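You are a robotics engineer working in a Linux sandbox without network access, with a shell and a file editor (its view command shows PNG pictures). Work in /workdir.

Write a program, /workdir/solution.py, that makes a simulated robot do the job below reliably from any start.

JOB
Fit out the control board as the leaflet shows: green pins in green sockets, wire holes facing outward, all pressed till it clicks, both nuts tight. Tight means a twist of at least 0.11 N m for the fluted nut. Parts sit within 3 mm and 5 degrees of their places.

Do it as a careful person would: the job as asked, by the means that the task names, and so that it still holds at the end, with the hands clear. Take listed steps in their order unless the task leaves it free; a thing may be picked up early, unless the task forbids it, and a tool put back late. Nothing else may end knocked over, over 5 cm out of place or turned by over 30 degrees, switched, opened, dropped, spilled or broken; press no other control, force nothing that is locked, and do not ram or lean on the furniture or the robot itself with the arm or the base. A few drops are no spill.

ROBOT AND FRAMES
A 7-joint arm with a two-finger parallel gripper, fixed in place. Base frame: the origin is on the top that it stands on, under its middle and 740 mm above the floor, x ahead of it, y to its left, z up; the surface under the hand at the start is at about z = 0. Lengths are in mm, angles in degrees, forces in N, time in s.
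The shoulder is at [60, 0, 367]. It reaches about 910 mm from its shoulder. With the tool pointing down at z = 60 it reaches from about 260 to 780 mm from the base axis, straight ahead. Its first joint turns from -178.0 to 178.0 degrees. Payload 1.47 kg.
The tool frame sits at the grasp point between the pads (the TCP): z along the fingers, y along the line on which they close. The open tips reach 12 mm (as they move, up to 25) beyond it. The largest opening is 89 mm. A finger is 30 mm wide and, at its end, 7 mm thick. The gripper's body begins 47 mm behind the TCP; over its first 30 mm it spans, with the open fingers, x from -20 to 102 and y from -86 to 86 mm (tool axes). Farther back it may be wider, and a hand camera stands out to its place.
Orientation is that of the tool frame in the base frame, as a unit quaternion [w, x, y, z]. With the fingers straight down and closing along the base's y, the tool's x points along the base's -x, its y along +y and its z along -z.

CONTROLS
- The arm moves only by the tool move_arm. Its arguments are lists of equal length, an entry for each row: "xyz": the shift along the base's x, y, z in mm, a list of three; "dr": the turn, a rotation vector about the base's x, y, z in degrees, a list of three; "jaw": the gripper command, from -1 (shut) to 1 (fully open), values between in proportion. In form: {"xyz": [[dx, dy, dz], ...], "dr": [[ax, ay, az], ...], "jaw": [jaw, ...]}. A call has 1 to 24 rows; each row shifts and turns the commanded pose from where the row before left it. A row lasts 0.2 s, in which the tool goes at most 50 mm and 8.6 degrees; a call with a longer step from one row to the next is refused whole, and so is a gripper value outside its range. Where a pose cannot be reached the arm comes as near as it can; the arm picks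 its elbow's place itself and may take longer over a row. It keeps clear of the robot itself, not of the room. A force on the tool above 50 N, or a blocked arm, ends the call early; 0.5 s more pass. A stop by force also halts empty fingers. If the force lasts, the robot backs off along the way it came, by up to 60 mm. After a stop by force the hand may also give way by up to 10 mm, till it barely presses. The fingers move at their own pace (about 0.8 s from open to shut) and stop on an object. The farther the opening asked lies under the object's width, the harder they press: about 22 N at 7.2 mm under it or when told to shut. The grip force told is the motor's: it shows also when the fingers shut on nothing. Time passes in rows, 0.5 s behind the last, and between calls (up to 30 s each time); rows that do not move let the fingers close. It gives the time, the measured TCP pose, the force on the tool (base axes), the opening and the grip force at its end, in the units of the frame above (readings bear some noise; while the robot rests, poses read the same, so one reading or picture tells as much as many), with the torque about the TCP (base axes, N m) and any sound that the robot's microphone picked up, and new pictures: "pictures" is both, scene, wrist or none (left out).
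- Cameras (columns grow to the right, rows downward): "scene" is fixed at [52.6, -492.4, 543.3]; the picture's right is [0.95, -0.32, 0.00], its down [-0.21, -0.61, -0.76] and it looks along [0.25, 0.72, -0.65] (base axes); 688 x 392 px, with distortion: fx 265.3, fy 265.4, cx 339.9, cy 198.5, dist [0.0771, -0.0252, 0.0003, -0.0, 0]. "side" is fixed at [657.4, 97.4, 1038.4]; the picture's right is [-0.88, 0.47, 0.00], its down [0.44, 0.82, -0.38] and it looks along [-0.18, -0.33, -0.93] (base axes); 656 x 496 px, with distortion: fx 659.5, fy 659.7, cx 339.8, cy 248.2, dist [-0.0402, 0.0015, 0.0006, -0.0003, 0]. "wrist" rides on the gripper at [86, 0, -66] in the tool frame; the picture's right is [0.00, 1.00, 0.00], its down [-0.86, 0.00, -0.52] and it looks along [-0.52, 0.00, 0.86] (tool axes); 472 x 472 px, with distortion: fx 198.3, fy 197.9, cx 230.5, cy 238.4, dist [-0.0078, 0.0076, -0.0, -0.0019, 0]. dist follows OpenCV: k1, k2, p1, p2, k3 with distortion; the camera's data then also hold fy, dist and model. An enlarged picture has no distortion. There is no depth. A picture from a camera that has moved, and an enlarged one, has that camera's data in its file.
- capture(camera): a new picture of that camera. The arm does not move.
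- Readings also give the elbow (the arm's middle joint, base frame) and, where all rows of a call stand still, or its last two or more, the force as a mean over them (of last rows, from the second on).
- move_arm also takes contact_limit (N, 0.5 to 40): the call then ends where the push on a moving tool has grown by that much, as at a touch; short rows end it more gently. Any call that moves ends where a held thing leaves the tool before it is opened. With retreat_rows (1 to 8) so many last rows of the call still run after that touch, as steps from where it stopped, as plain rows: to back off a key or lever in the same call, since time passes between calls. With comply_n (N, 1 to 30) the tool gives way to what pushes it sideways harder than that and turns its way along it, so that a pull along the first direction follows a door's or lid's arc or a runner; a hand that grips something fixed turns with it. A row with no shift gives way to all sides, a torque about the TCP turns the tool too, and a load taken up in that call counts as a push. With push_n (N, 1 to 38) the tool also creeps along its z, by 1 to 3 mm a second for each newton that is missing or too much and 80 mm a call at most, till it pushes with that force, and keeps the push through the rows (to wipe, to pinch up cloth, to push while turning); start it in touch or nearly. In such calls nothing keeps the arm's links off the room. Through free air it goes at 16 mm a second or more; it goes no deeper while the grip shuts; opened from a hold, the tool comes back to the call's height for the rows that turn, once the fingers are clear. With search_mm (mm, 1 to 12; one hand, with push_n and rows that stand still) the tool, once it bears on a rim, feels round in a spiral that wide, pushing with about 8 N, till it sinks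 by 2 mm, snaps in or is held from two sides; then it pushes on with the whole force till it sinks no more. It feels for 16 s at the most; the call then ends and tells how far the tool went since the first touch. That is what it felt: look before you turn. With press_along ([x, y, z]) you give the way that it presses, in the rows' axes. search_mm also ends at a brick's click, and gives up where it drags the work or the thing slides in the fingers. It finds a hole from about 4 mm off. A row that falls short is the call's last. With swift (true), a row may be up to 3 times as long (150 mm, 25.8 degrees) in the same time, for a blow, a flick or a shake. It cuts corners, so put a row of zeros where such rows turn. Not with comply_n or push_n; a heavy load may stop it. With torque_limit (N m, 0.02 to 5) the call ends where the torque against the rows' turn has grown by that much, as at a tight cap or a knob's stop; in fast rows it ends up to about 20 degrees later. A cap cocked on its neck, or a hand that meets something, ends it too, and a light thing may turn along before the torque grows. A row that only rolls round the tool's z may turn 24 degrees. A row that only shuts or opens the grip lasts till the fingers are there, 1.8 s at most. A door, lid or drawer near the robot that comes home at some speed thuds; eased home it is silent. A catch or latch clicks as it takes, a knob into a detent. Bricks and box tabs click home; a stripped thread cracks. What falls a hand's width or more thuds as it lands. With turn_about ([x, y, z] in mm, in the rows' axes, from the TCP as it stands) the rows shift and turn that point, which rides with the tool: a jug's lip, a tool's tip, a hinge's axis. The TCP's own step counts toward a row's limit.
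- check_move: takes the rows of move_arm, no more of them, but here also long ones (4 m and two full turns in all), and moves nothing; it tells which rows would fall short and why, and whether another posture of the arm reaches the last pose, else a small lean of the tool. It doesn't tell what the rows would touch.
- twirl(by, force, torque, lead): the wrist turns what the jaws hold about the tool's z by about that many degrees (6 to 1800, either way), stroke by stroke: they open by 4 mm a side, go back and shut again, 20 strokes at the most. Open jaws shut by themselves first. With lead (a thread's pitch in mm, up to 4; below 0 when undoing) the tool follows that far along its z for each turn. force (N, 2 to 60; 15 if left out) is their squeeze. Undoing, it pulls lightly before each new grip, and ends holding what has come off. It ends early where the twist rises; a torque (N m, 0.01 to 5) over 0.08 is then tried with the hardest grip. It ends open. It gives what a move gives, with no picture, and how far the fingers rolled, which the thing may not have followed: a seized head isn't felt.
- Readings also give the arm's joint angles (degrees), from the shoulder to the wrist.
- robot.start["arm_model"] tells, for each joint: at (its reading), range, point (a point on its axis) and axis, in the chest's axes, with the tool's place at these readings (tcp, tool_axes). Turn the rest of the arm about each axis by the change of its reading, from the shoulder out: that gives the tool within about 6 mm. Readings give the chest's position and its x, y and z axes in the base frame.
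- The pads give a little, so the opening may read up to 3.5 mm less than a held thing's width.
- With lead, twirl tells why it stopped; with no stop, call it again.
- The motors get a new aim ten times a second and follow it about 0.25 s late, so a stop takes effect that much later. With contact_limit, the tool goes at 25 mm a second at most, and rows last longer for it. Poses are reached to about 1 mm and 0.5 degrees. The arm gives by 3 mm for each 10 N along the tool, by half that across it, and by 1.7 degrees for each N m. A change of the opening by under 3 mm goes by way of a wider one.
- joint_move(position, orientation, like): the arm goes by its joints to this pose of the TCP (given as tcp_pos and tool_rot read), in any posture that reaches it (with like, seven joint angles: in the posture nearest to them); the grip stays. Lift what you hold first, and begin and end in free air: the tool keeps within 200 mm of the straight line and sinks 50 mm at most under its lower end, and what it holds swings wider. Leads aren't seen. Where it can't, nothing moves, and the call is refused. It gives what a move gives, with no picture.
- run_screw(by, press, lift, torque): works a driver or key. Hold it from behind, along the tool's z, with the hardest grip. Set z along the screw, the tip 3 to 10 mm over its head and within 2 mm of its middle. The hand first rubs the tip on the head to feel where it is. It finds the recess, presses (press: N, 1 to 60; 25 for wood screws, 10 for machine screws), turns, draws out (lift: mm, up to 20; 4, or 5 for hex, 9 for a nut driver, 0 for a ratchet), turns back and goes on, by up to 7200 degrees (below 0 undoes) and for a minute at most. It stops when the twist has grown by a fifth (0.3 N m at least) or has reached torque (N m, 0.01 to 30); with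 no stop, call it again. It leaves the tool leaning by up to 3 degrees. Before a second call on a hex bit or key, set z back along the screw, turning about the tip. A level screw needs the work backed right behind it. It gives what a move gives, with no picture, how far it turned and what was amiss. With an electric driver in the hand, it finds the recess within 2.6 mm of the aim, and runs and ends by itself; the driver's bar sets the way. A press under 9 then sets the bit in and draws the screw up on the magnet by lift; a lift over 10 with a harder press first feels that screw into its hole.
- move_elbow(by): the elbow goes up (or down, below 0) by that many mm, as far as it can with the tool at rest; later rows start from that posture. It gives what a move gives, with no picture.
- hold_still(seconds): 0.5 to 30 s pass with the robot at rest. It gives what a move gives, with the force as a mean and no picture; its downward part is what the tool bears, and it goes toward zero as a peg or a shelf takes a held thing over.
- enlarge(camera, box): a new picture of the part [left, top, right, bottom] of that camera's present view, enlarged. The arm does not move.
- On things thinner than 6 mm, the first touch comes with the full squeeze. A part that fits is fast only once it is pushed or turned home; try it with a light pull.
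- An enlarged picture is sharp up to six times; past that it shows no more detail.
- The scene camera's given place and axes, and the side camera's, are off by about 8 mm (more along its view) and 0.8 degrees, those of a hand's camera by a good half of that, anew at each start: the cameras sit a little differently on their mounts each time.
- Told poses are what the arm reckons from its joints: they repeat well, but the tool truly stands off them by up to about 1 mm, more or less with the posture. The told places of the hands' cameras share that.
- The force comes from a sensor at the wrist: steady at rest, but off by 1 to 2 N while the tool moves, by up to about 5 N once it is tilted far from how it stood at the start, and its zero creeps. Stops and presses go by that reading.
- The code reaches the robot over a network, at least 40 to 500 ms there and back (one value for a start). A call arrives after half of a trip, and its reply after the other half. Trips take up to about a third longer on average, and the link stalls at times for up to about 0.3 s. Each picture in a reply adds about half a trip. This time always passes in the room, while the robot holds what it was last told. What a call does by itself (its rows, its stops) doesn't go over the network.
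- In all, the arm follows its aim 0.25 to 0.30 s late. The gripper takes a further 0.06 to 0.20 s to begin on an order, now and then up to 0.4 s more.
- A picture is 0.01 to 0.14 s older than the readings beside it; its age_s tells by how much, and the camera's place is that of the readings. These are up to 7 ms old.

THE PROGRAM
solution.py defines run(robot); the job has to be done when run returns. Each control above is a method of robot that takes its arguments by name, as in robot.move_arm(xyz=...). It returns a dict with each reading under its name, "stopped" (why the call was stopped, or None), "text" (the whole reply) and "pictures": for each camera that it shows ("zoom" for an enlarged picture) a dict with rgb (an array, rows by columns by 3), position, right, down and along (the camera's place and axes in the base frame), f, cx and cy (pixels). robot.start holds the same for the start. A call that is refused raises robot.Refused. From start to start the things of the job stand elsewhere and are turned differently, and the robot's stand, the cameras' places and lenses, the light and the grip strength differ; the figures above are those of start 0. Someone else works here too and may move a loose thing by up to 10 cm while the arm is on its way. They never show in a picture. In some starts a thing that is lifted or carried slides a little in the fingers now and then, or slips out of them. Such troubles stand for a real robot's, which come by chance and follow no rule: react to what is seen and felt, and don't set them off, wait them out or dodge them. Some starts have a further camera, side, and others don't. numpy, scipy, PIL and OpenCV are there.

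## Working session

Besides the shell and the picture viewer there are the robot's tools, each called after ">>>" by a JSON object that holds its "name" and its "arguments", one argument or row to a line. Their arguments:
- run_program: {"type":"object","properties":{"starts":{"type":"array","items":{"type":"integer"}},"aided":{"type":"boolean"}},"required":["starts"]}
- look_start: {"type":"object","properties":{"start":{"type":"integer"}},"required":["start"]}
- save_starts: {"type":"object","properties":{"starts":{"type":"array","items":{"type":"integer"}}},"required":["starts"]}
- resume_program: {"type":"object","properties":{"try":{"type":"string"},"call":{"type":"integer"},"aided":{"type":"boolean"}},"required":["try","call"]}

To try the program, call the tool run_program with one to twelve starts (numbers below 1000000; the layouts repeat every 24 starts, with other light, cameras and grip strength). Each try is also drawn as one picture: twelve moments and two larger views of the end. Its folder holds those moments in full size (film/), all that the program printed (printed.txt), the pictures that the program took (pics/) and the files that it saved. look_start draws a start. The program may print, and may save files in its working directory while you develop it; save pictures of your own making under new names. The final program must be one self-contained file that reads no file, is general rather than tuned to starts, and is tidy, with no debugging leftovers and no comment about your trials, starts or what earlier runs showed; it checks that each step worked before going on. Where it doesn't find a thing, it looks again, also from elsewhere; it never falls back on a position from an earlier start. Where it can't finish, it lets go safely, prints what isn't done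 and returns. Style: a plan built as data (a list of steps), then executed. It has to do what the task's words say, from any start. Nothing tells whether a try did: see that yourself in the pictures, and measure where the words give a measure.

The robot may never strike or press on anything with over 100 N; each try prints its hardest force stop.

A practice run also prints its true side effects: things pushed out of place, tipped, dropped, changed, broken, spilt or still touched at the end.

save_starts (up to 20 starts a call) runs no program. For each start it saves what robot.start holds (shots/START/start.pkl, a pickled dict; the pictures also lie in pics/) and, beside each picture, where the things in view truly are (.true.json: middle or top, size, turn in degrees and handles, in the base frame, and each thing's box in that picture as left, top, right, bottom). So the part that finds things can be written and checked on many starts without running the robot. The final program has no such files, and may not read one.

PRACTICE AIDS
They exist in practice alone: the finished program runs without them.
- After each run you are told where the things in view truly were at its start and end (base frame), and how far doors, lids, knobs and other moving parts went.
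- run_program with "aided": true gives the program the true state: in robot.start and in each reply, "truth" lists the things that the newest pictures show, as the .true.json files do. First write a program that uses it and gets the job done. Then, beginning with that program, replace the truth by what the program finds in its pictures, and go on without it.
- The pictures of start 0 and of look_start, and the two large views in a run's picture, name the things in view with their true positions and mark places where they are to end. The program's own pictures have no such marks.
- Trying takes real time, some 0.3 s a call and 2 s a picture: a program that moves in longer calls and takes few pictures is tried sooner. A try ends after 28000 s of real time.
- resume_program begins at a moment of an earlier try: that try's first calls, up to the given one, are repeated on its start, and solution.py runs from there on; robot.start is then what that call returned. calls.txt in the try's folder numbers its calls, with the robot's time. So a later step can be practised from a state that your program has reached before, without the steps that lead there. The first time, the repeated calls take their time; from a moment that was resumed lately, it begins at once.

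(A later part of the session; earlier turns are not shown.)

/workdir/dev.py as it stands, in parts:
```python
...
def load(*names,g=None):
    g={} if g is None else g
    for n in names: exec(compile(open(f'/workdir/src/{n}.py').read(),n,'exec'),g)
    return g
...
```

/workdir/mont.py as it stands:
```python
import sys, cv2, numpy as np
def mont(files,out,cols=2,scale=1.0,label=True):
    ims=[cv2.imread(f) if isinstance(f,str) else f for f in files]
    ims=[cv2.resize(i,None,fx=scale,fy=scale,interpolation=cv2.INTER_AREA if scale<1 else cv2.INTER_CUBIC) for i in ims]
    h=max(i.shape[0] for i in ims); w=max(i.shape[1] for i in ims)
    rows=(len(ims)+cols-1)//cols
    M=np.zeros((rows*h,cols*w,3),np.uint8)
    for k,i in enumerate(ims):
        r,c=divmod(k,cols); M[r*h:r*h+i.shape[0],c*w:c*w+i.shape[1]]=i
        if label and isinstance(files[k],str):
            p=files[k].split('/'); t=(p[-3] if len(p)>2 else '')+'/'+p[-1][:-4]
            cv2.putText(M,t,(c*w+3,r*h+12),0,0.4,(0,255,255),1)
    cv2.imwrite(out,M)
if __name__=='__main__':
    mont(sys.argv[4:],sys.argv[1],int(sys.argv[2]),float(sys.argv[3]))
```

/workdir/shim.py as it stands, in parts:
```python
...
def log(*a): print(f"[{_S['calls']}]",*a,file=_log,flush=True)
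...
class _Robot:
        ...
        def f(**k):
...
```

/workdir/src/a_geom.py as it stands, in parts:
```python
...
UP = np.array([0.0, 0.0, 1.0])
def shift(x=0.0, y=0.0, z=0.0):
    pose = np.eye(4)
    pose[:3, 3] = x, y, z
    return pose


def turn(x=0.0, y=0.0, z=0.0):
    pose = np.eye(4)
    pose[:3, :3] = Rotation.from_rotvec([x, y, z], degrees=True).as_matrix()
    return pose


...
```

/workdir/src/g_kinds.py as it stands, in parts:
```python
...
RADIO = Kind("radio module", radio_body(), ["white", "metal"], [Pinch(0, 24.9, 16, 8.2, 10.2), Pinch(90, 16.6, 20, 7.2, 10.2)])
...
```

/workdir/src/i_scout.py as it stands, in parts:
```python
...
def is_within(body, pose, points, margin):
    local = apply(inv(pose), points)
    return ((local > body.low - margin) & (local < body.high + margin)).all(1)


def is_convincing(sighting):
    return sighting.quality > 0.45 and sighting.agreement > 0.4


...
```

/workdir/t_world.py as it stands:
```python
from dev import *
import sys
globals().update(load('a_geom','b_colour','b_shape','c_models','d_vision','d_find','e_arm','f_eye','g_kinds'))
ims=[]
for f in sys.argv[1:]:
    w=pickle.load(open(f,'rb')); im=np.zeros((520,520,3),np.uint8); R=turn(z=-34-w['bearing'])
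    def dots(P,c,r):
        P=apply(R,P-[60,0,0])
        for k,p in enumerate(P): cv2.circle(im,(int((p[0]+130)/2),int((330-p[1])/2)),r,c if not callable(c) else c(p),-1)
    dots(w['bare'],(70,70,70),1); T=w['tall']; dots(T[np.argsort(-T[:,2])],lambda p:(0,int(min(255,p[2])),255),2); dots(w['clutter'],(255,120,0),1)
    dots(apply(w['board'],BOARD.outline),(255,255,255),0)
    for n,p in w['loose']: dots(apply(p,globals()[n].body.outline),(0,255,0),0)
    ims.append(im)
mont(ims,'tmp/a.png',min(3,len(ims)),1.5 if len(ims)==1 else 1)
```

>>> {"name": "run_program", "arguments": {
  "starts": [0,1,2,3,4,5,6,7,8,9,10,11]
}}

```text
start 0: the program ran to its end; ended at 147 s after 164 calls; force stops 0; side effects: none; picture: runs/014_start0/film.png
truly, at the start (base frame, mm): control board middle [455.0, -267.0, 31.0], turned 176.0 degrees; tall spacer middle [569.0, -123.0, 16.0], turned 70.0 degrees; tall spacer middle [766.0, -412.0, 16.0], turned -148.0 degrees; fan bracket middle [285.0, -295.0, 7.0], turned -92.0 degrees; axis driver middle [648.0, -263.0, 11.0], turned 144.0 degrees; axis driver middle [646.0, -83.0, 11.0], turned 150.0 degrees; axis driver middle [710.0, -171.0, 11.0], turned 11.0 degrees; extruder driver middle [649.0, -199.0, 11.0], turned -46.0 degrees; extruder driver middle [329.0, -57.0, 11.0], turned -19.0 degrees; radio module middle [593.0, -348.0, 7.0], turned 104.0 degrees; terminal block middle [112.0, -177.0, 12.0], turned -62.0 degrees; terminal block middle [482.0, -72.0, 12.0], turned 101.0 degrees; terminal block middle [292.0, -45.0, 12.0], turned -133.0 degrees; flat fuse middle [217.0, -253.0, 3.0], turned -57.0 degrees; flat fuse middle [410.0, -84.0, 3.0], turned -171.0 degrees; fluted nut middle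 [126.0, -321.0, 6.0], turned -53.0 degrees
truly, at the end (base frame, mm): control board middle [455.0, -267.0, 31.0], turned 176.0 degrees; tall spacer middle [569.0, -123.0, 16.0], turned 70.0 degrees; tall spacer middle [766.0, -412.0, 16.0], turned -148.0 degrees; fan bracket middle [285.0, -295.0, 7.0], turned -92.0 degrees; axis driver middle [648.0, -263.0, 11.0], turned 144.0 degrees; axis driver middle [646.0, -83.0, 11.0], turned 150.0 degrees; axis driver middle [710.0, -171.0, 11.0], turned 11.0 degrees; extruder driver middle [649.0, -199.0, 11.0], turned -46.0 degrees; extruder driver middle [329.0, -57.0, 11.0], turned -19.0 degrees; radio module middle [593.0, -348.0, 7.0], turned 104.0 degrees; terminal block middle [112.0, -177.0, 12.0], turned -62.0 degrees; terminal block middle [482.0, -72.0, 12.0], turned 101.0 degrees; terminal block middle [292.0, -45.0, 12.0], turned -133.0 degrees; flat fuse middle [217.0, -253.0, 3.0], turned -57.0 degrees; flat fuse middle [410.0, -84.0, 3.0], turned -171.0 degrees; fluted nut middle [126.0, -321.0, 6.0], turned -53.0 degrees
missing [] err [ 0.98  1.13  9.48 -0.09  0.32  0.04] board [ 453.67 -266.85   -0.42    0.1     0.28  175.95] real 212.83446264266968

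start 1: the program ran to its end; ended at 163 s after 212 calls; force stops 0; side effects: none; picture: runs/014_start1/film.png
truly, at the start (base frame, mm): control board middle [497.0, -333.0, 31.0], turned 177.0 degrees; tall spacer middle [660.0, -336.0, 16.0], turned 76.0 degrees; tall spacer middle [612.0, -101.0, 16.0], turned -170.0 degrees; fan bracket middle [337.0, -342.0, 7.0], turned -93.0 degrees; axis driver middle [647.0, -267.0, 11.0], turned 148.0 degrees; axis driver middle [741.0, -359.0, 11.0], turned -122.0 degrees; axis driver middle [637.0, -186.0, 11.0], turned 101.0 degrees; extruder driver middle [699.0, -156.0, 11.0], turned 7.0 degrees; extruder driver middle [658.0, -47.0, 11.0], turned -164.0 degrees; radio module middle [724.0, -287.0, 7.0], turned -161.0 degrees; terminal block middle [207.0, -251.0, 12.0], turned -122.0 degrees; terminal block middle [393.0, -160.0, 12.0], turned 118.0 degrees; terminal block middle [588.0, -147.0, 12.0], turned 119.0 degrees; flat fuse middle [363.0, -21.0, 3.0], turned -20.0 degrees; flat fuse middle [544.0, -172.0, 3.0], turned -106.0 degrees; fluted nut middle [156.0, -205.0, 6.0], turned 75.0 degrees
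truly, at the end (base frame, mm): control board middle [497.0, -333.0, 31.0], turned 177.0 degrees; tall spacer middle [660.0, -336.0, 16.0], turned 76.0 degrees; tall spacer middle [612.0, -101.0, 16.0], turned -170.0 degrees; fan bracket middle [337.0, -342.0, 7.0], turned -93.0 degrees; axis driver middle [647.0, -267.0, 11.0], turned 148.0 degrees; axis driver middle [741.0, -359.0, 11.0], turned -122.0 degrees; axis driver middle [637.0, -186.0, 11.0], turned 101.0 degrees; extruder driver middle [699.0, -156.0, 11.0], turned 7.0 degrees; extruder driver middle [658.0, -47.0, 11.0], turned -164.0 degrees; radio module middle [724.0, -287.0, 7.0], turned -161.0 degrees; terminal block middle [207.0, -251.0, 12.0], turned -122.0 degrees; terminal block middle [393.0, -160.0, 12.0], turned 118.0 degrees; terminal block middle [588.0, -147.0, 12.0], turned 119.0 degrees; flat fuse middle [363.0, -21.0, 3.0], turned -20.0 degrees; flat fuse middle [544.0, -172.0, 3.0], turned -106.0 degrees; fluted nut middle [156.0, -205.0, 6.0], turned 75.0 degrees
missing ['radio module'] err [ 0.14 -3.75 -7.69 -0.08  0.52  0.05] board [ 497.23 -332.14   -0.13   -0.07    0.22  177.53] real 265.08874583244324

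start 2: the program ran to its end; ended at 192 s after 190 calls; force stops 0; side effects: none; picture: runs/014_start2/film.png
truly, at the start (base frame, mm): control board middle [278.0, 411.0, 31.0], turned -83.0 degrees; tall spacer middle [341.0, 698.0, 16.0], turned -126.0 degrees; tall spacer middle [343.0, 631.0, 16.0], turned 167.0 degrees; fan bracket middle [345.0, 235.0, 7.0], turned -2.0 degrees; axis driver middle [320.0, 753.0, 11.0], turned -112.0 degrees; axis driver middle [76.0, 521.0, 11.0], turned -86.0 degrees; axis driver middle [403.0, 553.0, 11.0], turned -44.0 degrees; extruder driver middle [315.0, 586.0, 11.0], turned 72.0 degrees; extruder driver middle [138.0, 585.0, 11.0], turned 111.0 degrees; radio module middle [190.0, 747.0, 7.0], turned 136.0 degrees; terminal block middle [292.0, 102.0, 12.0], turned -44.0 degrees; terminal block middle [64.0, 220.0, 12.0], turned -89.0 degrees; terminal block middle [272.0, 183.0, 12.0], turned 70.0 degrees; flat fuse middle [140.0, 503.0, 3.0], turned -97.0 degrees; flat fuse middle [102.0, 282.0, 3.0], turned 163.0 degrees; fluted nut middle [377.0, 67.0, 6.0], turned -72.0 degrees
truly, at the end (base frame, mm): control board middle [278.0, 411.0, 31.0], turned -83.0 degrees; tall spacer middle [341.0, 698.0, 16.0], turned -126.0 degrees; tall spacer middle [343.0, 631.0, 16.0], turned 167.0 degrees; fan bracket middle [345.0, 235.0, 7.0], turned -2.0 degrees; axis driver middle [320.0, 753.0, 11.0], turned -112.0 degrees; axis driver middle [76.0, 521.0, 11.0], turned -86.0 degrees; axis driver middle [403.0, 553.0, 11.0], turned -44.0 degrees; extruder driver middle [315.0, 586.0, 11.0], turned 72.0 degrees; extruder driver middle [138.0, 585.0, 11.0], turned 111.0 degrees; radio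 module middle [190.0, 747.0, 7.0], turned 136.0 degrees; terminal block middle [292.0, 102.0, 12.0], turned -44.0 degrees; terminal block middle [64.0, 220.0, 12.0], turned -89.0 degrees; terminal block middle [272.0, 183.0, 12.0], turned 70.0 degrees; flat fuse middle [140.0, 503.0, 3.0], turned -97.0 degrees; flat fuse middle [102.0, 282.0, 3.0], turned 163.0 degrees; fluted nut middle [377.0, 67.0, 6.0], turned -72.0 degrees
missing ['radio module'] err [ 0.42 -1.34  2.98 -0.1   0.06 -0.21] board [278.11 411.11   0.82   0.15  -0.06 -82.78] real 247.5631172657013

start 3: the program ran to its end; ended at 156 s after 177 calls; force stops 0; side effects: none; picture: runs/014_start3/film.png
truly, at the start (base frame, mm): control board middle [450.0, -263.0, 31.0], turned 180.0 degrees; tall spacer middle [745.0, -56.0, 16.0], turned -43.0 degrees; tall spacer middle [662.0, -25.0, 16.0], turned 107.0 degrees; fan bracket middle [285.0, -295.0, 7.0], turned -92.0 degrees; axis driver middle [389.0, -68.0, 11.0], turned -94.0 degrees; axis driver middle [577.0, -180.0, 11.0], turned -178.0 degrees; axis driver middle [577.0, -63.0, 11.0], turned 75.0 degrees; extruder driver middle [651.0, -303.0, 11.0], turned 71.0 degrees; extruder driver middle [496.0, -76.0, 11.0], turned 54.0 degrees; radio module middle [547.0, 41.0, 7.0], turned 166.0 degrees; terminal block middle [330.0, -310.0, 12.0], turned -88.0 degrees; terminal block middle [216.0, -327.0, 12.0], turned -118.0 degrees; terminal block middle [334.0, -49.0, 12.0], turned -90.0 degrees; flat fuse middle [289.0, -141.0, 5.0], turned -88.0 degrees; flat fuse middle [138.0, -333.0, 3.0], turned 139.0 degrees; fluted nut middle [266.0, -104.0, 6.0], turned 131.0 degrees
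truly, at the end (base frame, mm): control board middle [450.0, -263.0, 31.0], turned 180.0 degrees; tall spacer middle [745.0, -56.0, 16.0], turned -43.0 degrees; tall spacer middle [662.0, -25.0, 16.0], turned 107.0 degrees; fan bracket middle [285.0, -295.0, 7.0], turned -92.0 degrees; axis driver middle [389.0, -68.0, 11.0], turned -94.0 degrees; axis driver middle [577.0, -180.0, 11.0], turned -178.0 degrees; axis driver middle [577.0, -63.0, 11.0], turned 75.0 degrees; extruder driver middle [651.0, -303.0, 11.0], turned 71.0 degrees; extruder driver middle [496.0, -76.0, 11.0], turned 54.0 degrees; radio module middle [547.0, 41.0, 7.0], turned 166.0 degrees; terminal block middle [330.0, -310.0, 12.0], turned -88.0 degrees; terminal block middle [216.0, -327.0, 12.0], turned -118.0 degrees; terminal block middle [334.0, -49.0, 12.0], turned -90.0 degrees; flat fuse middle [289.0, -141.0, 5.0], turned -88.0 degrees; flat fuse middle [138.0, -333.0, 3.0], turned 139.0 degrees; fluted nut middle [266.0, -104.0, 6.0], turned 131.0 degrees
missing [] err [ 1.46 -3.44  8.14  0.18 -0.08 -0.15] board [ 449.4  -261.55   -0.47   -0.13   -0.11 -179.96] real 211.5045154094696

start 4: the program ran to its end; ended at 162 s after 205 calls; force stops 0; side effects: none; picture: runs/014_start4/film.png
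truly, at the start (base frame, mm): control board middle [450.0, -263.0, 31.0], turned 180.0 degrees; tall spacer middle [522.0, -92.0, 16.0], turned 18.0 degrees; tall spacer middle [661.0, -312.0, 16.0], turned -108.0 degrees; fan bracket middle [303.0, -291.0, 7.0], turned -89.0 degrees; axis driver middle [542.0, -138.0, 11.0], turned 53.0 degrees; axis driver middle [619.0, -255.0, 11.0], turned 81.0 degrees; axis driver middle [461.0, -384.0, 11.0], turned 25.0 degrees; extruder driver middle [689.0, -181.0, 11.0], turned -78.0 degrees; extruder driver middle [624.0, -364.0, 11.0], turned -35.0 degrees; radio module middle [760.0, -198.0, 7.0], turned 105.0 degrees; terminal block middle [415.0, -112.0, 12.0], turned 104.0 degrees; terminal block middle [569.0, -101.0, 12.0], turned -28.0 degrees; terminal block middle [248.0, -103.0, 12.0], turned -6.0 degrees; flat fuse middle [478.0, -91.0, 3.0], turned -108.0 degrees; flat fuse middle [347.0, -112.0, 3.0], turned 67.0 degrees; fluted nut middle [217.0, -260.0, 6.0], turned -113.0 degrees
truly, at the end (base frame, mm): control board middle [450.0, -263.0, 31.0], turned 180.0 degrees; tall spacer middle [522.0, -92.0, 16.0], turned 18.0 degrees; tall spacer middle [661.0, -312.0, 16.0], turned -108.0 degrees; fan bracket middle [303.0, -291.0, 7.0], turned -89.0 degrees; axis driver middle [542.0, -138.0, 11.0], turned 53.0 degrees; axis driver middle [619.0, -255.0, 11.0], turned 81.0 degrees; axis driver middle [461.0, -384.0, 11.0], turned 25.0 degrees; extruder driver middle [689.0, -181.0, 11.0], turned -78.0 degrees; extruder driver middle [624.0, -364.0, 11.0], turned -35.0 degrees; radio module middle [760.0, -198.0, 7.0], turned 105.0 degrees; terminal block middle [415.0, -112.0, 12.0], turned 104.0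 degrees; terminal block middle [569.0, -101.0, 12.0], turned -28.0 degrees; terminal block middle [248.0, -103.0, 12.0], turned -6.0 degrees; flat fuse middle [478.0, -91.0, 3.0], turned -108.0 degrees; flat fuse middle [347.0, -112.0, 3.0], turned 67.0 degrees; fluted nut middle [217.0, -260.0, 6.0], turned -113.0 degrees
missing ['radio module'] err [-4.22 -1.37 11.41 -0.5  -0.03  0.81] board [ 449.53 -262.04    0.4    -0.09   -0.27 -179.96] real 274.35285687446594

start 5: the program ran to its end; ended at 180 s after 184 calls; force stops 0; side effects: none; picture: runs/014_start5/film.png
truly, at the start (base frame, mm): control board middle [461.0, -259.0, 31.0], turned 179.0 degrees; tall spacer middle [671.0, -25.0, 16.0], turned -158.0 degrees; tall spacer middle [639.0, -364.0, 16.0], turned 37.0 degrees; fan bracket middle [285.0, -295.0, 7.0], turned -92.0 degrees; axis driver middle [646.0, -317.0, 11.0], turned 75.0 degrees; axis driver middle [552.0, -53.0, 11.0], turned 141.0 degrees; axis driver middle [675.0, -198.0, 11.0], turned 42.0 degrees; extruder driver middle [742.0, -64.0, 11.0], turned 129.0 degrees; extruder driver middle [599.0, -330.0, 11.0], turned 135.0 degrees; radio module middle [499.0, -120.0, 7.0], turned -88.0 degrees; terminal block middle [376.0, -97.0, 12.0], turned -110.0 degrees; terminal block middle [566.0, -143.0, 12.0], turned 131.0 degrees; terminal block middle [425.0, -121.0, 12.0], turned 20.0 degrees; flat fuse middle [239.0, -57.0, 3.0], turned 100.0 degrees; flat fuse middle [332.0, -213.0, 3.0], turned 26.0 degrees; fluted nut middle [448.0, -40.0, 6.0], turned 87.0 degrees
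truly, at the end (base frame, mm): control board middle [461.0, -259.0, 31.0], turned 179.0 degrees; tall spacer middle [671.0, -25.0, 16.0], turned -158.0 degrees; tall spacer middle [639.0, -364.0, 16.0], turned 37.0 degrees; fan bracket middle [285.0, -295.0, 7.0], turned -92.0 degrees; axis driver middle [646.0, -317.0, 11.0], turned 75.0 degrees; axis driver middle [552.0, -53.0, 11.0], turned 141.0 degrees; axis driver middle [675.0, -198.0, 11.0], turned 42.0 degrees; extruder driver middle [742.0, -64.0, 11.0], turned 129.0 degrees; extruder driver middle [599.0, -330.0, 11.0], turned 135.0 degrees; radio module middle [499.0, -120.0, 7.0], turned -88.0 degrees; terminal block middle [376.0, -97.0, 12.0], turned -110.0 degrees; terminal block middle [566.0, -143.0, 12.0], turned 131.0 degrees; terminal block middle [425.0, -121.0, 12.0], turned 20.0 degrees; flat fuse middle [239.0, -57.0, 3.0], turned 100.0 degrees; flat fuse middle [332.0, -213.0, 3.0], turned 26.0 degrees; fluted nut middle [448.0, -40.0, 6.0], turned 87.0 degrees
missing [] err [ 2.45  1.72  7.76  0.03 -0.2  -0.74] board [ 461.5  -259.57    0.26    0.02    0.18  179.16] real 246.22403812408447

start 6: the program ran to its end; ended at 150 s after 203 calls; force stops 0; side effects: none; picture: runs/014_start6/film.png
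truly, at the start (base frame, mm): control board middle [494.0, -307.0, 31.0], turned 178.0 degrees; tall spacer middle [715.0, -316.0, 16.0], turned 85.0 degrees; tall spacer middle [841.0, -284.0, 16.0], turned -43.0 degrees; fan bracket middle [344.0, -349.0, 7.0], turned -87.0 degrees; axis driver middle [644.0, -187.0, 11.0], turned 174.0 degrees; axis driver middle [766.0, -186.0, 11.0], turned 138.0 degrees; axis driver middle [813.0, -225.0, 11.0], turned 41.0 degrees; extruder driver middle [465.0, -177.0, 11.0], turned -6.0 degrees; extruder driver middle [415.0, -431.0, 11.0], turned -18.0 degrees; radio module middle [592.0, -172.0, 7.0], turned -44.0 degrees; terminal block middle [448.0, -109.0, 12.0], turned -145.0 degrees; terminal block middle [198.0, -263.0, 12.0], turned 97.0 degrees; terminal block middle [283.0, -247.0, 12.0], turned -172.0 degrees; flat fuse middle [215.0, -355.0, 3.0], turned -150.0 degrees; flat fuse middle [435.0, -62.0, 3.0], turned 100.0 degrees; fluted nut middle [294.0, -62.0, 6.0], turned -141.0 degrees
truly, at the end (base frame, mm): control board middle [494.0, -307.0, 31.0], turned 178.0 degrees; tall spacer middle [715.0, -316.0, 16.0], turned 85.0 degrees; tall spacer middle [841.0, -284.0, 16.0], turned -43.0 degrees; fan bracket middle [344.0, -349.0, 7.0], turned -87.0 degrees; axis driver middle [644.0, -187.0, 11.0], turned 174.0 degrees; axis driver middle [766.0, -186.0, 11.0], turned 138.0 degrees; axis driver middle [813.0, -225.0, 11.0], turned 41.0 degrees; extruder driver middle [465.0, -177.0, 11.0], turned -6.0 degrees; extruder driver middle [415.0, -431.0, 11.0], turned -18.0 degrees; radio module middle [592.0, -172.0, 7.0], turned -44.0 degrees; terminal block middle [448.0, -109.0, 12.0], turned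 -145.0 degrees; terminal block middle [198.0, -263.0, 12.0], turned 97.0 degrees; terminal block middle [283.0, -247.0, 12.0], turned -172.0 degrees; flat fuse middle [215.0, -355.0, 3.0], turned -150.0 degrees; flat fuse middle [435.0, -62.0, 3.0], turned 100.0 degrees; fluted nut middle [294.0, -62.0, 6.0], turned -141.0 degrees
missing ['radio module'] err [ 2.83 -3.41  2.01 -0.21  0.04  0.25] board [ 494.13 -305.59    0.06   -0.02    0.08  177.72] real 253.81631326675415

start 7: the program ran to its end; ended at 127 s after 155 calls; force stops 0; side effects: none; picture: runs/014_start7/film.png
truly, at the start (base frame, mm): control board middle [436.0, -273.0, 31.0], turned -180.0 degrees; tall spacer middle [579.0, -349.0, 16.0], turned -8.0 degrees; tall spacer middle [425.0, -55.0, 16.0], turned -5.0 degrees; fan bracket middle [285.0, -295.0, 7.0], turned -92.0 degrees; axis driver middle [785.0, -280.0, 11.0], turned 22.0 degrees; axis driver middle [749.0, -443.0, 11.0], turned 107.0 degrees; axis driver middle [651.0, -20.0, 11.0], turned 139.0 degrees; extruder driver middle [576.0, -295.0, 11.0], turned 52.0 degrees; extruder driver middle [649.0, -155.0, 11.0], turned 70.0 degrees; radio module middle [677.0, -93.0, 7.0], turned 150.0 degrees; terminal block middle [375.0, -128.0, 12.0], turned 26.0 degrees; terminal block middle [195.0, -308.0, 12.0], turned 177.0 degrees; terminal block middle [111.0, -277.0, 12.0], turned -161.0 degrees; flat fuse middle [579.0, -135.0, 3.0], turned 106.0 degrees; flat fuse middle [292.0, -87.0, 3.0], turned -45.0 degrees; fluted nut middle [375.0, -64.0, 6.0], turned -121.0 degrees
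truly, at the end (base frame, mm): control board middle [436.0, -273.0, 31.0], turned -180.0 degrees; tall spacer middle [579.0, -349.0, 16.0], turned -8.0 degrees; tall spacer middle [425.0, -55.0, 16.0], turned -5.0 degrees; fan bracket middle [285.0, -295.0, 7.0], turned -92.0 degrees; axis driver middle [785.0, -280.0, 11.0], turned 22.0 degrees; axis driver middle [749.0, -443.0, 11.0], turned 107.0 degrees; axis driver middle [651.0, -20.0, 11.0], turned 139.0 degrees; extruder driver middle [576.0, -295.0, 11.0], turned 52.0 degrees; extruder driver middle [649.0, -155.0, 11.0], turned 70.0 degrees; radio module middle [677.0, -93.0, 7.0], turned 150.0 degrees; terminal block middle [375.0, -128.0, 12.0], turned 26.0 degrees; terminal block middle [195.0, -308.0, 12.0], turned 177.0 degrees; terminal block middle [111.0, -277.0, 12.0], turned -161.0 degrees; flat fuse middle [579.0, -135.0, 3.0], turned 106.0 degrees; flat fuse middle [292.0, -87.0, 3.0], turned -45.0 degrees; fluted nut middle [375.0, -64.0, 6.0], turned -121.0 degrees
missing [] err [-1.97 -4.07 -3.55 -0.22  0.54 -0.53] board [ 434.   -272.42    0.06   -0.37   -0.24 -179.2 ] real 177.54549837112427

start 8: the program ran to its end; ended at 161 s after 221 calls; force stops 0; side effects: none; picture: runs/014_start8/film.png
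truly, at the start (base frame, mm): control board middle [513.0, -300.0, 31.0], turned 174.0 degrees; tall spacer middle [744.0, -369.0, 16.0], turned -163.0 degrees; tall spacer middle [830.0, -212.0, 16.0], turned 87.0 degrees; fan bracket middle [353.0, -327.0, 7.0], turned -92.0 degrees; axis driver middle [697.0, -230.0, 11.0], turned -52.0 degrees; axis driver middle [522.0, -72.0, 11.0], turned 119.0 degrees; axis driver middle [672.0, -363.0, 11.0], turned -159.0 degrees; extruder driver middle [480.0, -147.0, 11.0], turned -173.0 degrees; extruder driver middle [592.0, -141.0, 11.0], turned -85.0 degrees; radio module middle [688.0, -189.0, 7.0], turned -93.0 degrees; terminal block middle [417.0, -431.0, 12.0], turned 132.0 degrees; terminal block middle [216.0, -269.0, 12.0], turned -128.0 degrees; terminal block middle [169.0, -279.0, 12.0], turned -125.0 degrees; flat fuse middle [468.0, -80.0, 3.0], turned -1.0 degrees; flat fuse middle [345.0, -150.0, 3.0], turned 22.0 degrees; fluted nut middle [207.0, -326.0, 6.0], turned -38.0 degrees
truly, at the end (base frame, mm): control board middle [513.0, -300.0, 31.0], turned 174.0 degrees; tall spacer middle [744.0, -369.0, 16.0], turned -163.0 degrees; tall spacer middle [830.0, -212.0, 16.0], turned 87.0 degrees; fan bracket middle [353.0, -327.0, 7.0], turned -92.0 degrees; axis driver middle [697.0, -230.0, 11.0], turned -52.0 degrees; axis driver middle [522.0, -72.0, 11.0], turned 119.0 degrees; axis driver middle [672.0, -363.0, 11.0], turned -159.0 degrees; extruder driver middle [480.0, -147.0, 11.0], turned -173.0 degrees; extruder driver middle [592.0, -141.0, 11.0], turned -85.0 degrees; radio module middle [688.0, -189.0, 7.0], turned -93.0 degrees; terminal block middle [417.0, -431.0, 12.0],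 turned 132.0 degrees; terminal block middle [216.0, -269.0, 12.0], turned -128.0 degrees; terminal block middle [169.0, -279.0, 12.0], turned -125.0 degrees; flat fuse middle [468.0, -80.0, 3.0], turned -1.0 degrees; flat fuse middle [345.0, -150.0, 3.0], turned 22.0 degrees; fluted nut middle [207.0, -326.0, 6.0], turned -38.0 degrees
missing ['radio module'] err [-2.02  5.27  0.97  0.19  0.3  -0.31] board [ 513.44 -299.17    0.25   -0.03   -0.05  174.18] real 240.0585675239563

start 9: the program ran to its end; ended at 182 s after 162 calls; force stops 0; side effects: none; picture: runs/014_start9/film.png
truly, at the start (base frame, mm): control board middle [530.0, -293.0, 31.0], turned -175.0 degrees; tall spacer middle [779.0, -229.0, 16.0], turned -27.0 degrees; tall spacer middle [838.0, -204.0, 16.0], turned 121.0 degrees; fan bracket middle [380.0, -291.0, 7.0], turned -90.0 degrees; axis driver middle [453.0, -119.0, 11.0], turned -113.0 degrees; axis driver middle [684.0, -220.0, 11.0], turned -137.0 degrees; axis driver middle [596.0, 0.0, 11.0], turned -92.0 degrees; extruder driver middle [655.0, -78.0, 11.0], turned 147.0 degrees; extruder driver middle [680.0, -322.0, 11.0], turned -49.0 degrees; radio module middle [652.0, -157.0, 7.0], turned 125.0 degrees; terminal block middle [283.0, -263.0, 12.0], turned 93.0 degrees; terminal block middle [560.0, -38.0, 12.0], turned -161.0 degrees; terminal block middle [263.0, -209.0, 12.0], turned 93.0 degrees; flat fuse middle [437.0, -34.0, 3.0], turned 63.0 degrees; flat fuse middle [511.0, -77.0, 3.0], turned -147.0 degrees; fluted nut middle [443.0, -161.0, 6.0], turned -36.0 degrees
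truly, at the end (base frame, mm): control board middle [530.0, -293.0, 31.0], turned -175.0 degrees; tall spacer middle [779.0, -229.0, 16.0], turned -27.0 degrees; tall spacer middle [838.0, -204.0, 16.0], turned 121.0 degrees; fan bracket middle [380.0, -291.0, 7.0], turned -90.0 degrees; axis driver middle [453.0, -119.0, 11.0], turned -113.0 degrees; axis driver middle [684.0, -220.0, 11.0], turned -137.0 degrees; axis driver middle [596.0, 0.0, 11.0], turned -92.0 degrees; extruder driver middle [655.0, -78.0, 11.0], turned 147.0 degrees; extruder driver middle [680.0, -322.0, 11.0], turned -49.0 degrees; radio module middle [652.0, -157.0, 7.0], turned 125.0 degrees; terminal block middle [283.0, -263.0, 12.0], turned 93.0 degrees; terminal block middle [560.0, -38.0, 12.0], turned -161.0 degrees; terminal block middle [263.0, -209.0, 12.0], turned 93.0 degrees; flat fuse middle [437.0, -34.0, 3.0], turned 63.0 degrees; flat fuse middle [511.0, -77.0, 3.0], turned -147.0 degrees; fluted nut middle [443.0, -161.0, 6.0], turned -36.0 degrees
missing [] err [ 2.5   4.46  4.09 -0.14 -0.36  0.32] board [ 530.97 -292.07    0.33    0.15   -0.19 -175.04] real 230.89072680473328

start 10: the program ran to its end; ended at 189 s after 179 calls; force stops 0; side effects: none; picture: runs/014_start10/film.png
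truly, at the start (base frame, mm): control board middle [426.0, -285.0, 31.0], turned 173.0 degrees; tall spacer middle [372.0, -111.0, 16.0], turned -4.0 degrees; tall spacer middle [629.0, -353.0, 16.0], turned 21.0 degrees; fan bracket middle [251.0, -296.0, 7.0], turned -87.0 degrees; axis driver middle [738.0, -279.0, 11.0], turned 24.0 degrees; axis driver middle [405.0, -33.0, 11.0], turned 56.0 degrees; axis driver middle [585.0, -317.0, 11.0], turned -107.0 degrees; extruder driver middle [720.0, -212.0, 11.0], turned -123.0 degrees; extruder driver middle [237.0, -86.0, 11.0], turned -154.0 degrees; radio module middle [583.0, -131.0, 7.0], turned 1.0 degrees; terminal block middle [332.0, -150.0, 12.0], turned 147.0 degrees; terminal block middle [570.0, -226.0, 12.0], turned 104.0 degrees; terminal block middle [340.0, -112.0, 12.0], turned 11.0 degrees; flat fuse middle [166.0, -258.0, 3.0], turned 60.0 degrees; flat fuse middle [187.0, -59.0, 3.0], turned 138.0 degrees; fluted nut middle [538.0, -108.0, 6.0], turned -145.0 degrees
truly, at the end (base frame, mm): control board middle [426.0, -285.0, 31.0], turned 173.0 degrees; tall spacer middle [372.0, -111.0, 16.0], turned -4.0 degrees; tall spacer middle [629.0, -353.0, 16.0], turned 21.0 degrees; fan bracket middle [251.0, -296.0, 7.0], turned -87.0 degrees; axis driver middle [738.0, -279.0, 11.0], turned 24.0 degrees; axis driver middle [405.0, -33.0, 11.0], turned 56.0 degrees; axis driver middle [585.0, -317.0, 11.0], turned -107.0 degrees; extruder driver middle [720.0, -212.0, 11.0], turned -123.0 degrees; extruder driver middle [237.0, -86.0, 11.0], turned -154.0 degrees; radio module middle [583.0, -131.0, 7.0], turned 1.0 degrees; terminal block middle [332.0, -150.0, 12.0], turned 147.0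 degrees; terminal block middle [570.0, -226.0, 12.0], turned 104.0 degrees; terminal block middle [340.0, -112.0, 12.0], turned 11.0 degrees; flat fuse middle [166.0, -258.0, 3.0], turned 60.0 degrees; flat fuse middle [187.0, -59.0, 3.0], turned 138.0 degrees; fluted nut middle [538.0, -108.0, 6.0], turned -145.0 degrees
missing [] err [ 0.33  2.27  7.85  0.29  0.25 -0.35] board [ 426.8  -285.1     1.37   -0.08    0.26  173.13] real 212.1633484363556

start 11: the program ran to its end; ended at 160 s after 218 calls; force stops 0; side effects: none; picture: runs/014_start11/film.png
truly, at the start (base frame, mm): control board middle [524.0, -280.0, 31.0], turned -96.0 degrees; tall spacer middle [399.0, -336.0, 16.0], turned 45.0 degrees; tall spacer middle [804.0, -250.0, 16.0], turned 15.0 degrees; fan bracket middle [342.0, -282.0, 7.0], turned -90.0 degrees; axis driver middle [612.0, -140.0, 11.0], turned 5.0 degrees; axis driver middle [861.0, -177.0, 11.0], turned 73.0 degrees; axis driver middle [504.0, -41.0, 11.0], turned -29.0 degrees; extruder driver middle [653.0, -357.0, 11.0], turned -13.0 degrees; extruder driver middle [493.0, -121.0, 11.0], turned 109.0 degrees; radio module middle [685.0, -67.0, 7.0], turned -102.0 degrees; terminal block middle [423.0, -121.0, 12.0], turned -161.0 degrees; terminal block middle [283.0, -2.0, 12.0], turned 1.0 degrees; terminal block middle [393.0, -211.0, 12.0], turned 142.0 degrees; flat fuse middle [363.0, -93.0, 3.0], turned 109.0 degrees; flat fuse middle [169.0, -220.0, 3.0], turned -40.0 degrees; fluted nut middle [277.0, -211.0, 6.0], turned -101.0 degrees
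truly, at the end (base frame, mm): control board middle [524.0, -280.0, 31.0], turned -96.0 degrees; tall spacer middle [399.0, -336.0, 16.0], turned 45.0 degrees; tall spacer middle [804.0, -250.0, 16.0], turned 15.0 degrees; fan bracket middle [342.0, -282.0, 7.0], turned -90.0 degrees; axis driver middle [612.0, -140.0, 11.0], turned 5.0 degrees; axis driver middle [861.0, -177.0, 11.0], turned 73.0 degrees; axis driver middle [504.0, -41.0, 11.0], turned -29.0 degrees; extruder driver middle [653.0, -357.0, 11.0], turned -13.0 degrees; extruder driver middle [493.0, -121.0, 11.0], turned 109.0 degrees; radio module middle [685.0, -67.0, 7.0], turned -102.0 degrees; terminal block middle [423.0, -121.0, 12.0], turned -161.0 degrees; terminal block middle [283.0, -2.0, 12.0], turned 1.0 degrees; terminal block middle [393.0, -211.0, 12.0], turned 142.0 degrees; flat fuse middle [363.0, -93.0, 3.0], turned 109.0 degrees; flat fuse middle [169.0, -220.0, 3.0], turned -40.0 degrees; fluted nut middle [277.0, -211.0, 6.0], turned -101.0 degrees
missing ['radio module'] err [-1.22  8.91 -8.05 -0.56 -0.52  0.11] board [ 524.21 -279.27    0.4     0.16   -0.23  -96.04] real 284.75813245773315
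```

```bash
cd /workdir
python3 - <<'E'
import re,pickle,numpy as np,collections
T=collections.defaultdict(list);F=collections.defaultdict(list);files=[]
for s in range(12):
    tr=pickle.load(open(f'data/{s}.pkl','rb'))[1]
    for l in open(f'runs/014_start{s}/log.txt'):
        m=re.match(r'\[(\d+)\]\s+search (\w+) \d+ at \[(.*?)\] yaw (\S+) tilt \S+ q (\S+) a (\S+)',l)
        if m and m[2]!='BOARD':
            p=np.array(m[3].split(),float); nm={'AXIS_DRIVER':'axis','EXTRUDER_DRIVER':'extruder','RADIO':'radio','SPACER':'spacer','BRACKET':'bracket','NUT':'nut','FAN':'xx'}.get(m[2],m[2].split('_')[-1].lower())
            t=[t for t in tr if nm in t['name'] and np.hypot(*(p[:2]-t['centre'][:2]))<5]
            q,a=float(m[5]),float(m[6])
            (T if t else F)[m[2]].append((q,a))
            if t and m[2]=='RADIO': print(s,l.strip(),t[0]['yaw']); files.append(f'runs/014_start{s}/v{int(m[1]):04d}_s_RADIO.jpg')
for k in set(T)|set(F):
    t=np.array(T[k]).reshape(-1,2); f=sorted(F[k],key=lambda x:-x[0]-x[1]); f=[x for x in f if not(k in('NUT','FAN') and x[0]>.55 and x[1]>.6)]
    print(k,len(t),t.min(0) if len(t) else '', 'false',len(f),f[:4])
from mont import mont
mont(files[:12],'tmp/a.png',4,0.6)
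E
```

```text
0 [121]   search RADIO 1 at [ 591.92 -348.39    7.17] yaw 104 tilt 0 q 0.78 a 0.41 0.3s 104.0
1 [131]   search RADIO 1 at [ 723.58 -286.22    7.2 ] yaw -161 tilt 0 q 0.76 a 0.33 0.4s -161.0
1 [147]   search RADIO 1 at [ 724.05 -285.91    7.19] yaw -161 tilt 0 q 0.75 a 0.21 0.9s -161.0
2 [139]   search RADIO 1 at [190.52 748.51   7.21] yaw 136 tilt 0 q 0.79 a 0.30 0.6s 136.0
3 [143]   search RADIO 1 at [546.29  40.77   7.19] yaw 166 tilt 0 q 0.76 a 0.47 0.9s 166.0
4 [140]   search RADIO 1 at [ 759.28 -197.21    7.21] yaw 105 tilt 0 q 0.66 a 0.34 1.4s 105.0
4 [149]   search RADIO 1 at [ 759.46 -197.12    7.19] yaw 105 tilt 0 q 0.78 a 0.31 1.4s 105.0
5 [149]   search RADIO 1 at [ 498.63 -120.65    7.2 ] yaw -88 tilt 0 q 0.78 a 0.46 0.2s -88.0
6 [121]   search RADIO 1 at [ 590.8  -171.39    7.2 ] yaw -44 tilt 0 q 0.85 a 0.39 0.4s -44.0
6 [134]   search RADIO 1 at [ 591.57 -171.32    7.2 ] yaw -44 tilt 0 q 0.83 a 0.36 1.2s -44.0
6 [137]   search RADIO 1 at [ 591.68 -171.26    7.2 ] yaw -44 tilt 0 q 0.83 a 0.35 0.6s -44.0
7 [129]   search RADIO 1 at [674.56 -93.73   7.18] yaw 150 tilt 0 q 0.82 a 0.45 0.8s 150.0
8 [137]   search RADIO 1 at [ 687.49 -187.91    7.2 ] yaw -92 tilt 0 q 0.81 a 0.37 0.3s -93.0
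8 [154]   search RADIO 1 at [ 687.96 -188.18    7.19] yaw -92 tilt 0 q 0.85 a 0.34 0.8s -93.0
9 [123]   search RADIO 1 at [ 653.35 -157.42    7.21] yaw 125 tilt 0 q 0.78 a 0.43 0.9s 125.0
10 [129]   search RADIO 1 at [ 581.82 -130.69    7.19] yaw 1 tilt 0 q 0.80 a 0.29 0.3s 1.0
10 [143]   search RADIO 1 at [ 583.87 -131.47    7.22] yaw 2 tilt 0 q 0.72 a 0.39 0.7s 1.0
10 [150]   search RADIO 1 at [ 585.47 -132.64    7.22] yaw 2 tilt 0 q 0.70 a 0.39 0.4s 1.0
10 [163]   search RADIO 1 at [ 585.42 -130.19    7.2 ] yaw 2 tilt 0 q 0.77 a 0.41 0.4s 1.0
11 [155]   search RADIO 1 at [685.81 -66.82   7.2 ] yaw -102 tilt 0 q 0.83 a 0.36 1.1s -102.0
11 [162]   search RADIO 1 at [684.59 -65.97   7.19] yaw -102 tilt 0 q 0.80 a 0.14 0.8s -102.0
NUT 13 [0.67 0.26] false 177 [(0.81, 0.59), (0.79, 0.56), (0.79, 0.56), (0.73, 0.59)]
RED_FUSE 12 [0.6  0.74] false 5 [(0.36, 0.26), (0.29, 0.31), (0.33, 0.24), (0.21, 0.09)]
BRACKET 16 [0.38 0.73] false 0 []
GREEN_TERMINAL 24 [0.71 0.81] false 28 [(0.05, 0.22), (0.03, 0.2), (0.05, 0.16), (0.03, 0.17)]
BLUE_FUSE 12 [0.48 0.67] false 0 []
RADIO 21 [0.66 0.14] false 254 [(0.27, 0.7), (0.14, 0.44), (0.08, 0.39), (0.02, 0.4)]
FAN 0  false 59 [(0.09, 0.4), (0.12, 0.25), (0.02, 0.34), (0.02, 0.33)]
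SPACER 24 [0.56 0.58] false 17 [(0.23, 0.26), (0.23, 0.21), (0.21, 0.19), (0.19, 0.19)]
AXIS_DRIVER 36 [0.65 0.58] false 4 [(0.11, 0.35), (0.15, -0.01), (0.18, -0.19), (0.18, -0.21)]
EXTRUDER_DRIVER 26 [0.63 0.39] false 4 [(0.22, 0.33), (0.18, 0.29), (0.13, 0.27), (0.2, -0.06)]
ORANGE_TERMINAL 12 [0.72 0.66] false 7 [(0.21, -0.04), (0.13, -0.21), (0.27, -0.4), (0.28, -0.51)]
```

View /workdir/tmp/a.png

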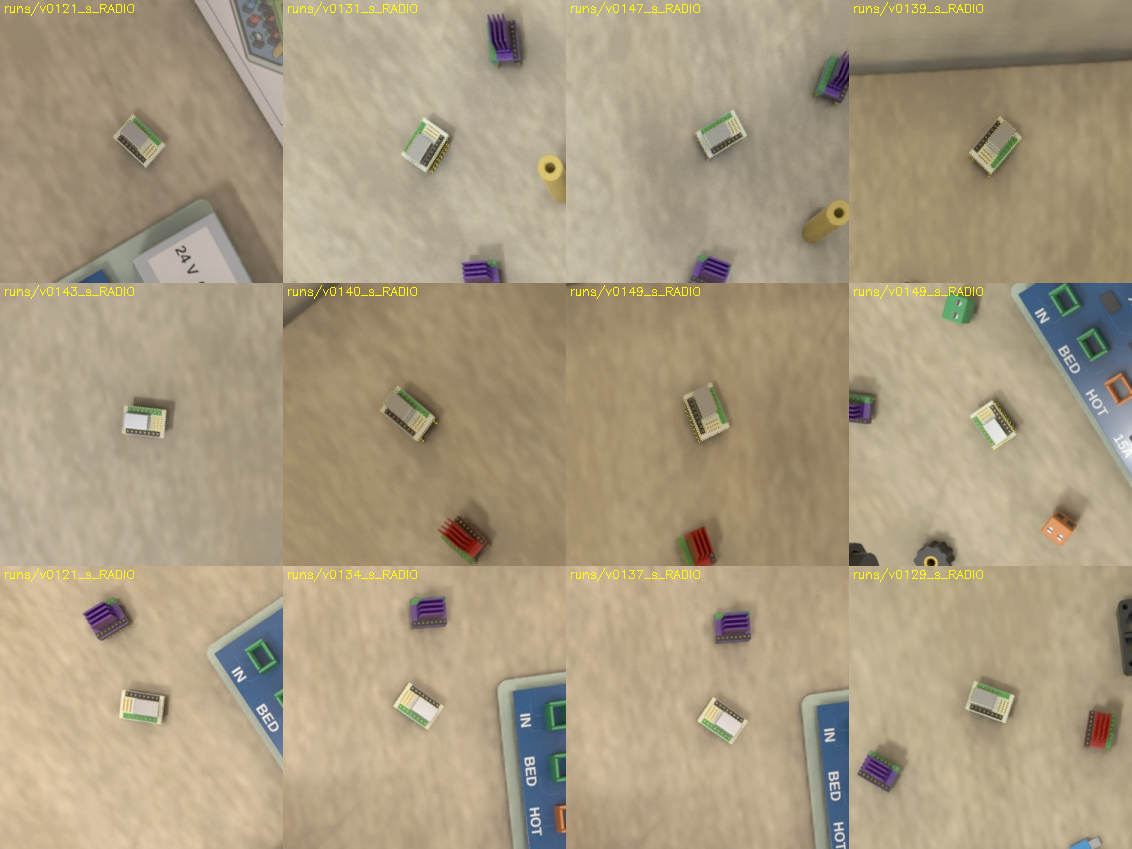

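```bash
cd /workdir; python3 - <<'E'
s=open('src/i_scout.py').read()
s=s.replace("return sighting.quality > 0.45 and sighting.agreement > 0.4\n","return sighting.quality + 0.3 * sighting.agreement > 0.6 and sighting.agreement > 0.12\n")
open('src/i_scout.py','w').write(s)
from dev import *
globals().update(load('a_geom','b_colour','b_shape','c_models','d_vision','d_find','e_arm','f_eye','g_kinds','h_room','i_scout'))
for s in range(12):
    w=pickle.load(open(f'runs/014_start{s}/world.pkl','rb'))
    if not any(n=='RADIO' for n,_ in w['loose']):
        t=[t for t in pickle.load(open(f'data/{s}.pkl','rb'))[1] if 'radio' in t['name']][0]
        P=shift(*t['centre'][:2],0.5)@turn(z=t['yaw']); w['loose'].append(('RADIO',P)); w['clutter']=w['clutter'][~is_within(RADIO.body,P,w['clutter']-7*UP,8)]
    pickle.dump(w,open(f'data/world{s}.pkl','wb'))
E
sed -i 's/min(3,len(ims)),1.5 if len(ims)==1 else 1)/min(4,len(ims)),1.5 if len(ims)==1 else 0.75)/' t_world.py
python3 t_world.py data/world{0,1,2,3,4,5,6,7,8,9,10,11}.pkl
```

```text
(no output)
```

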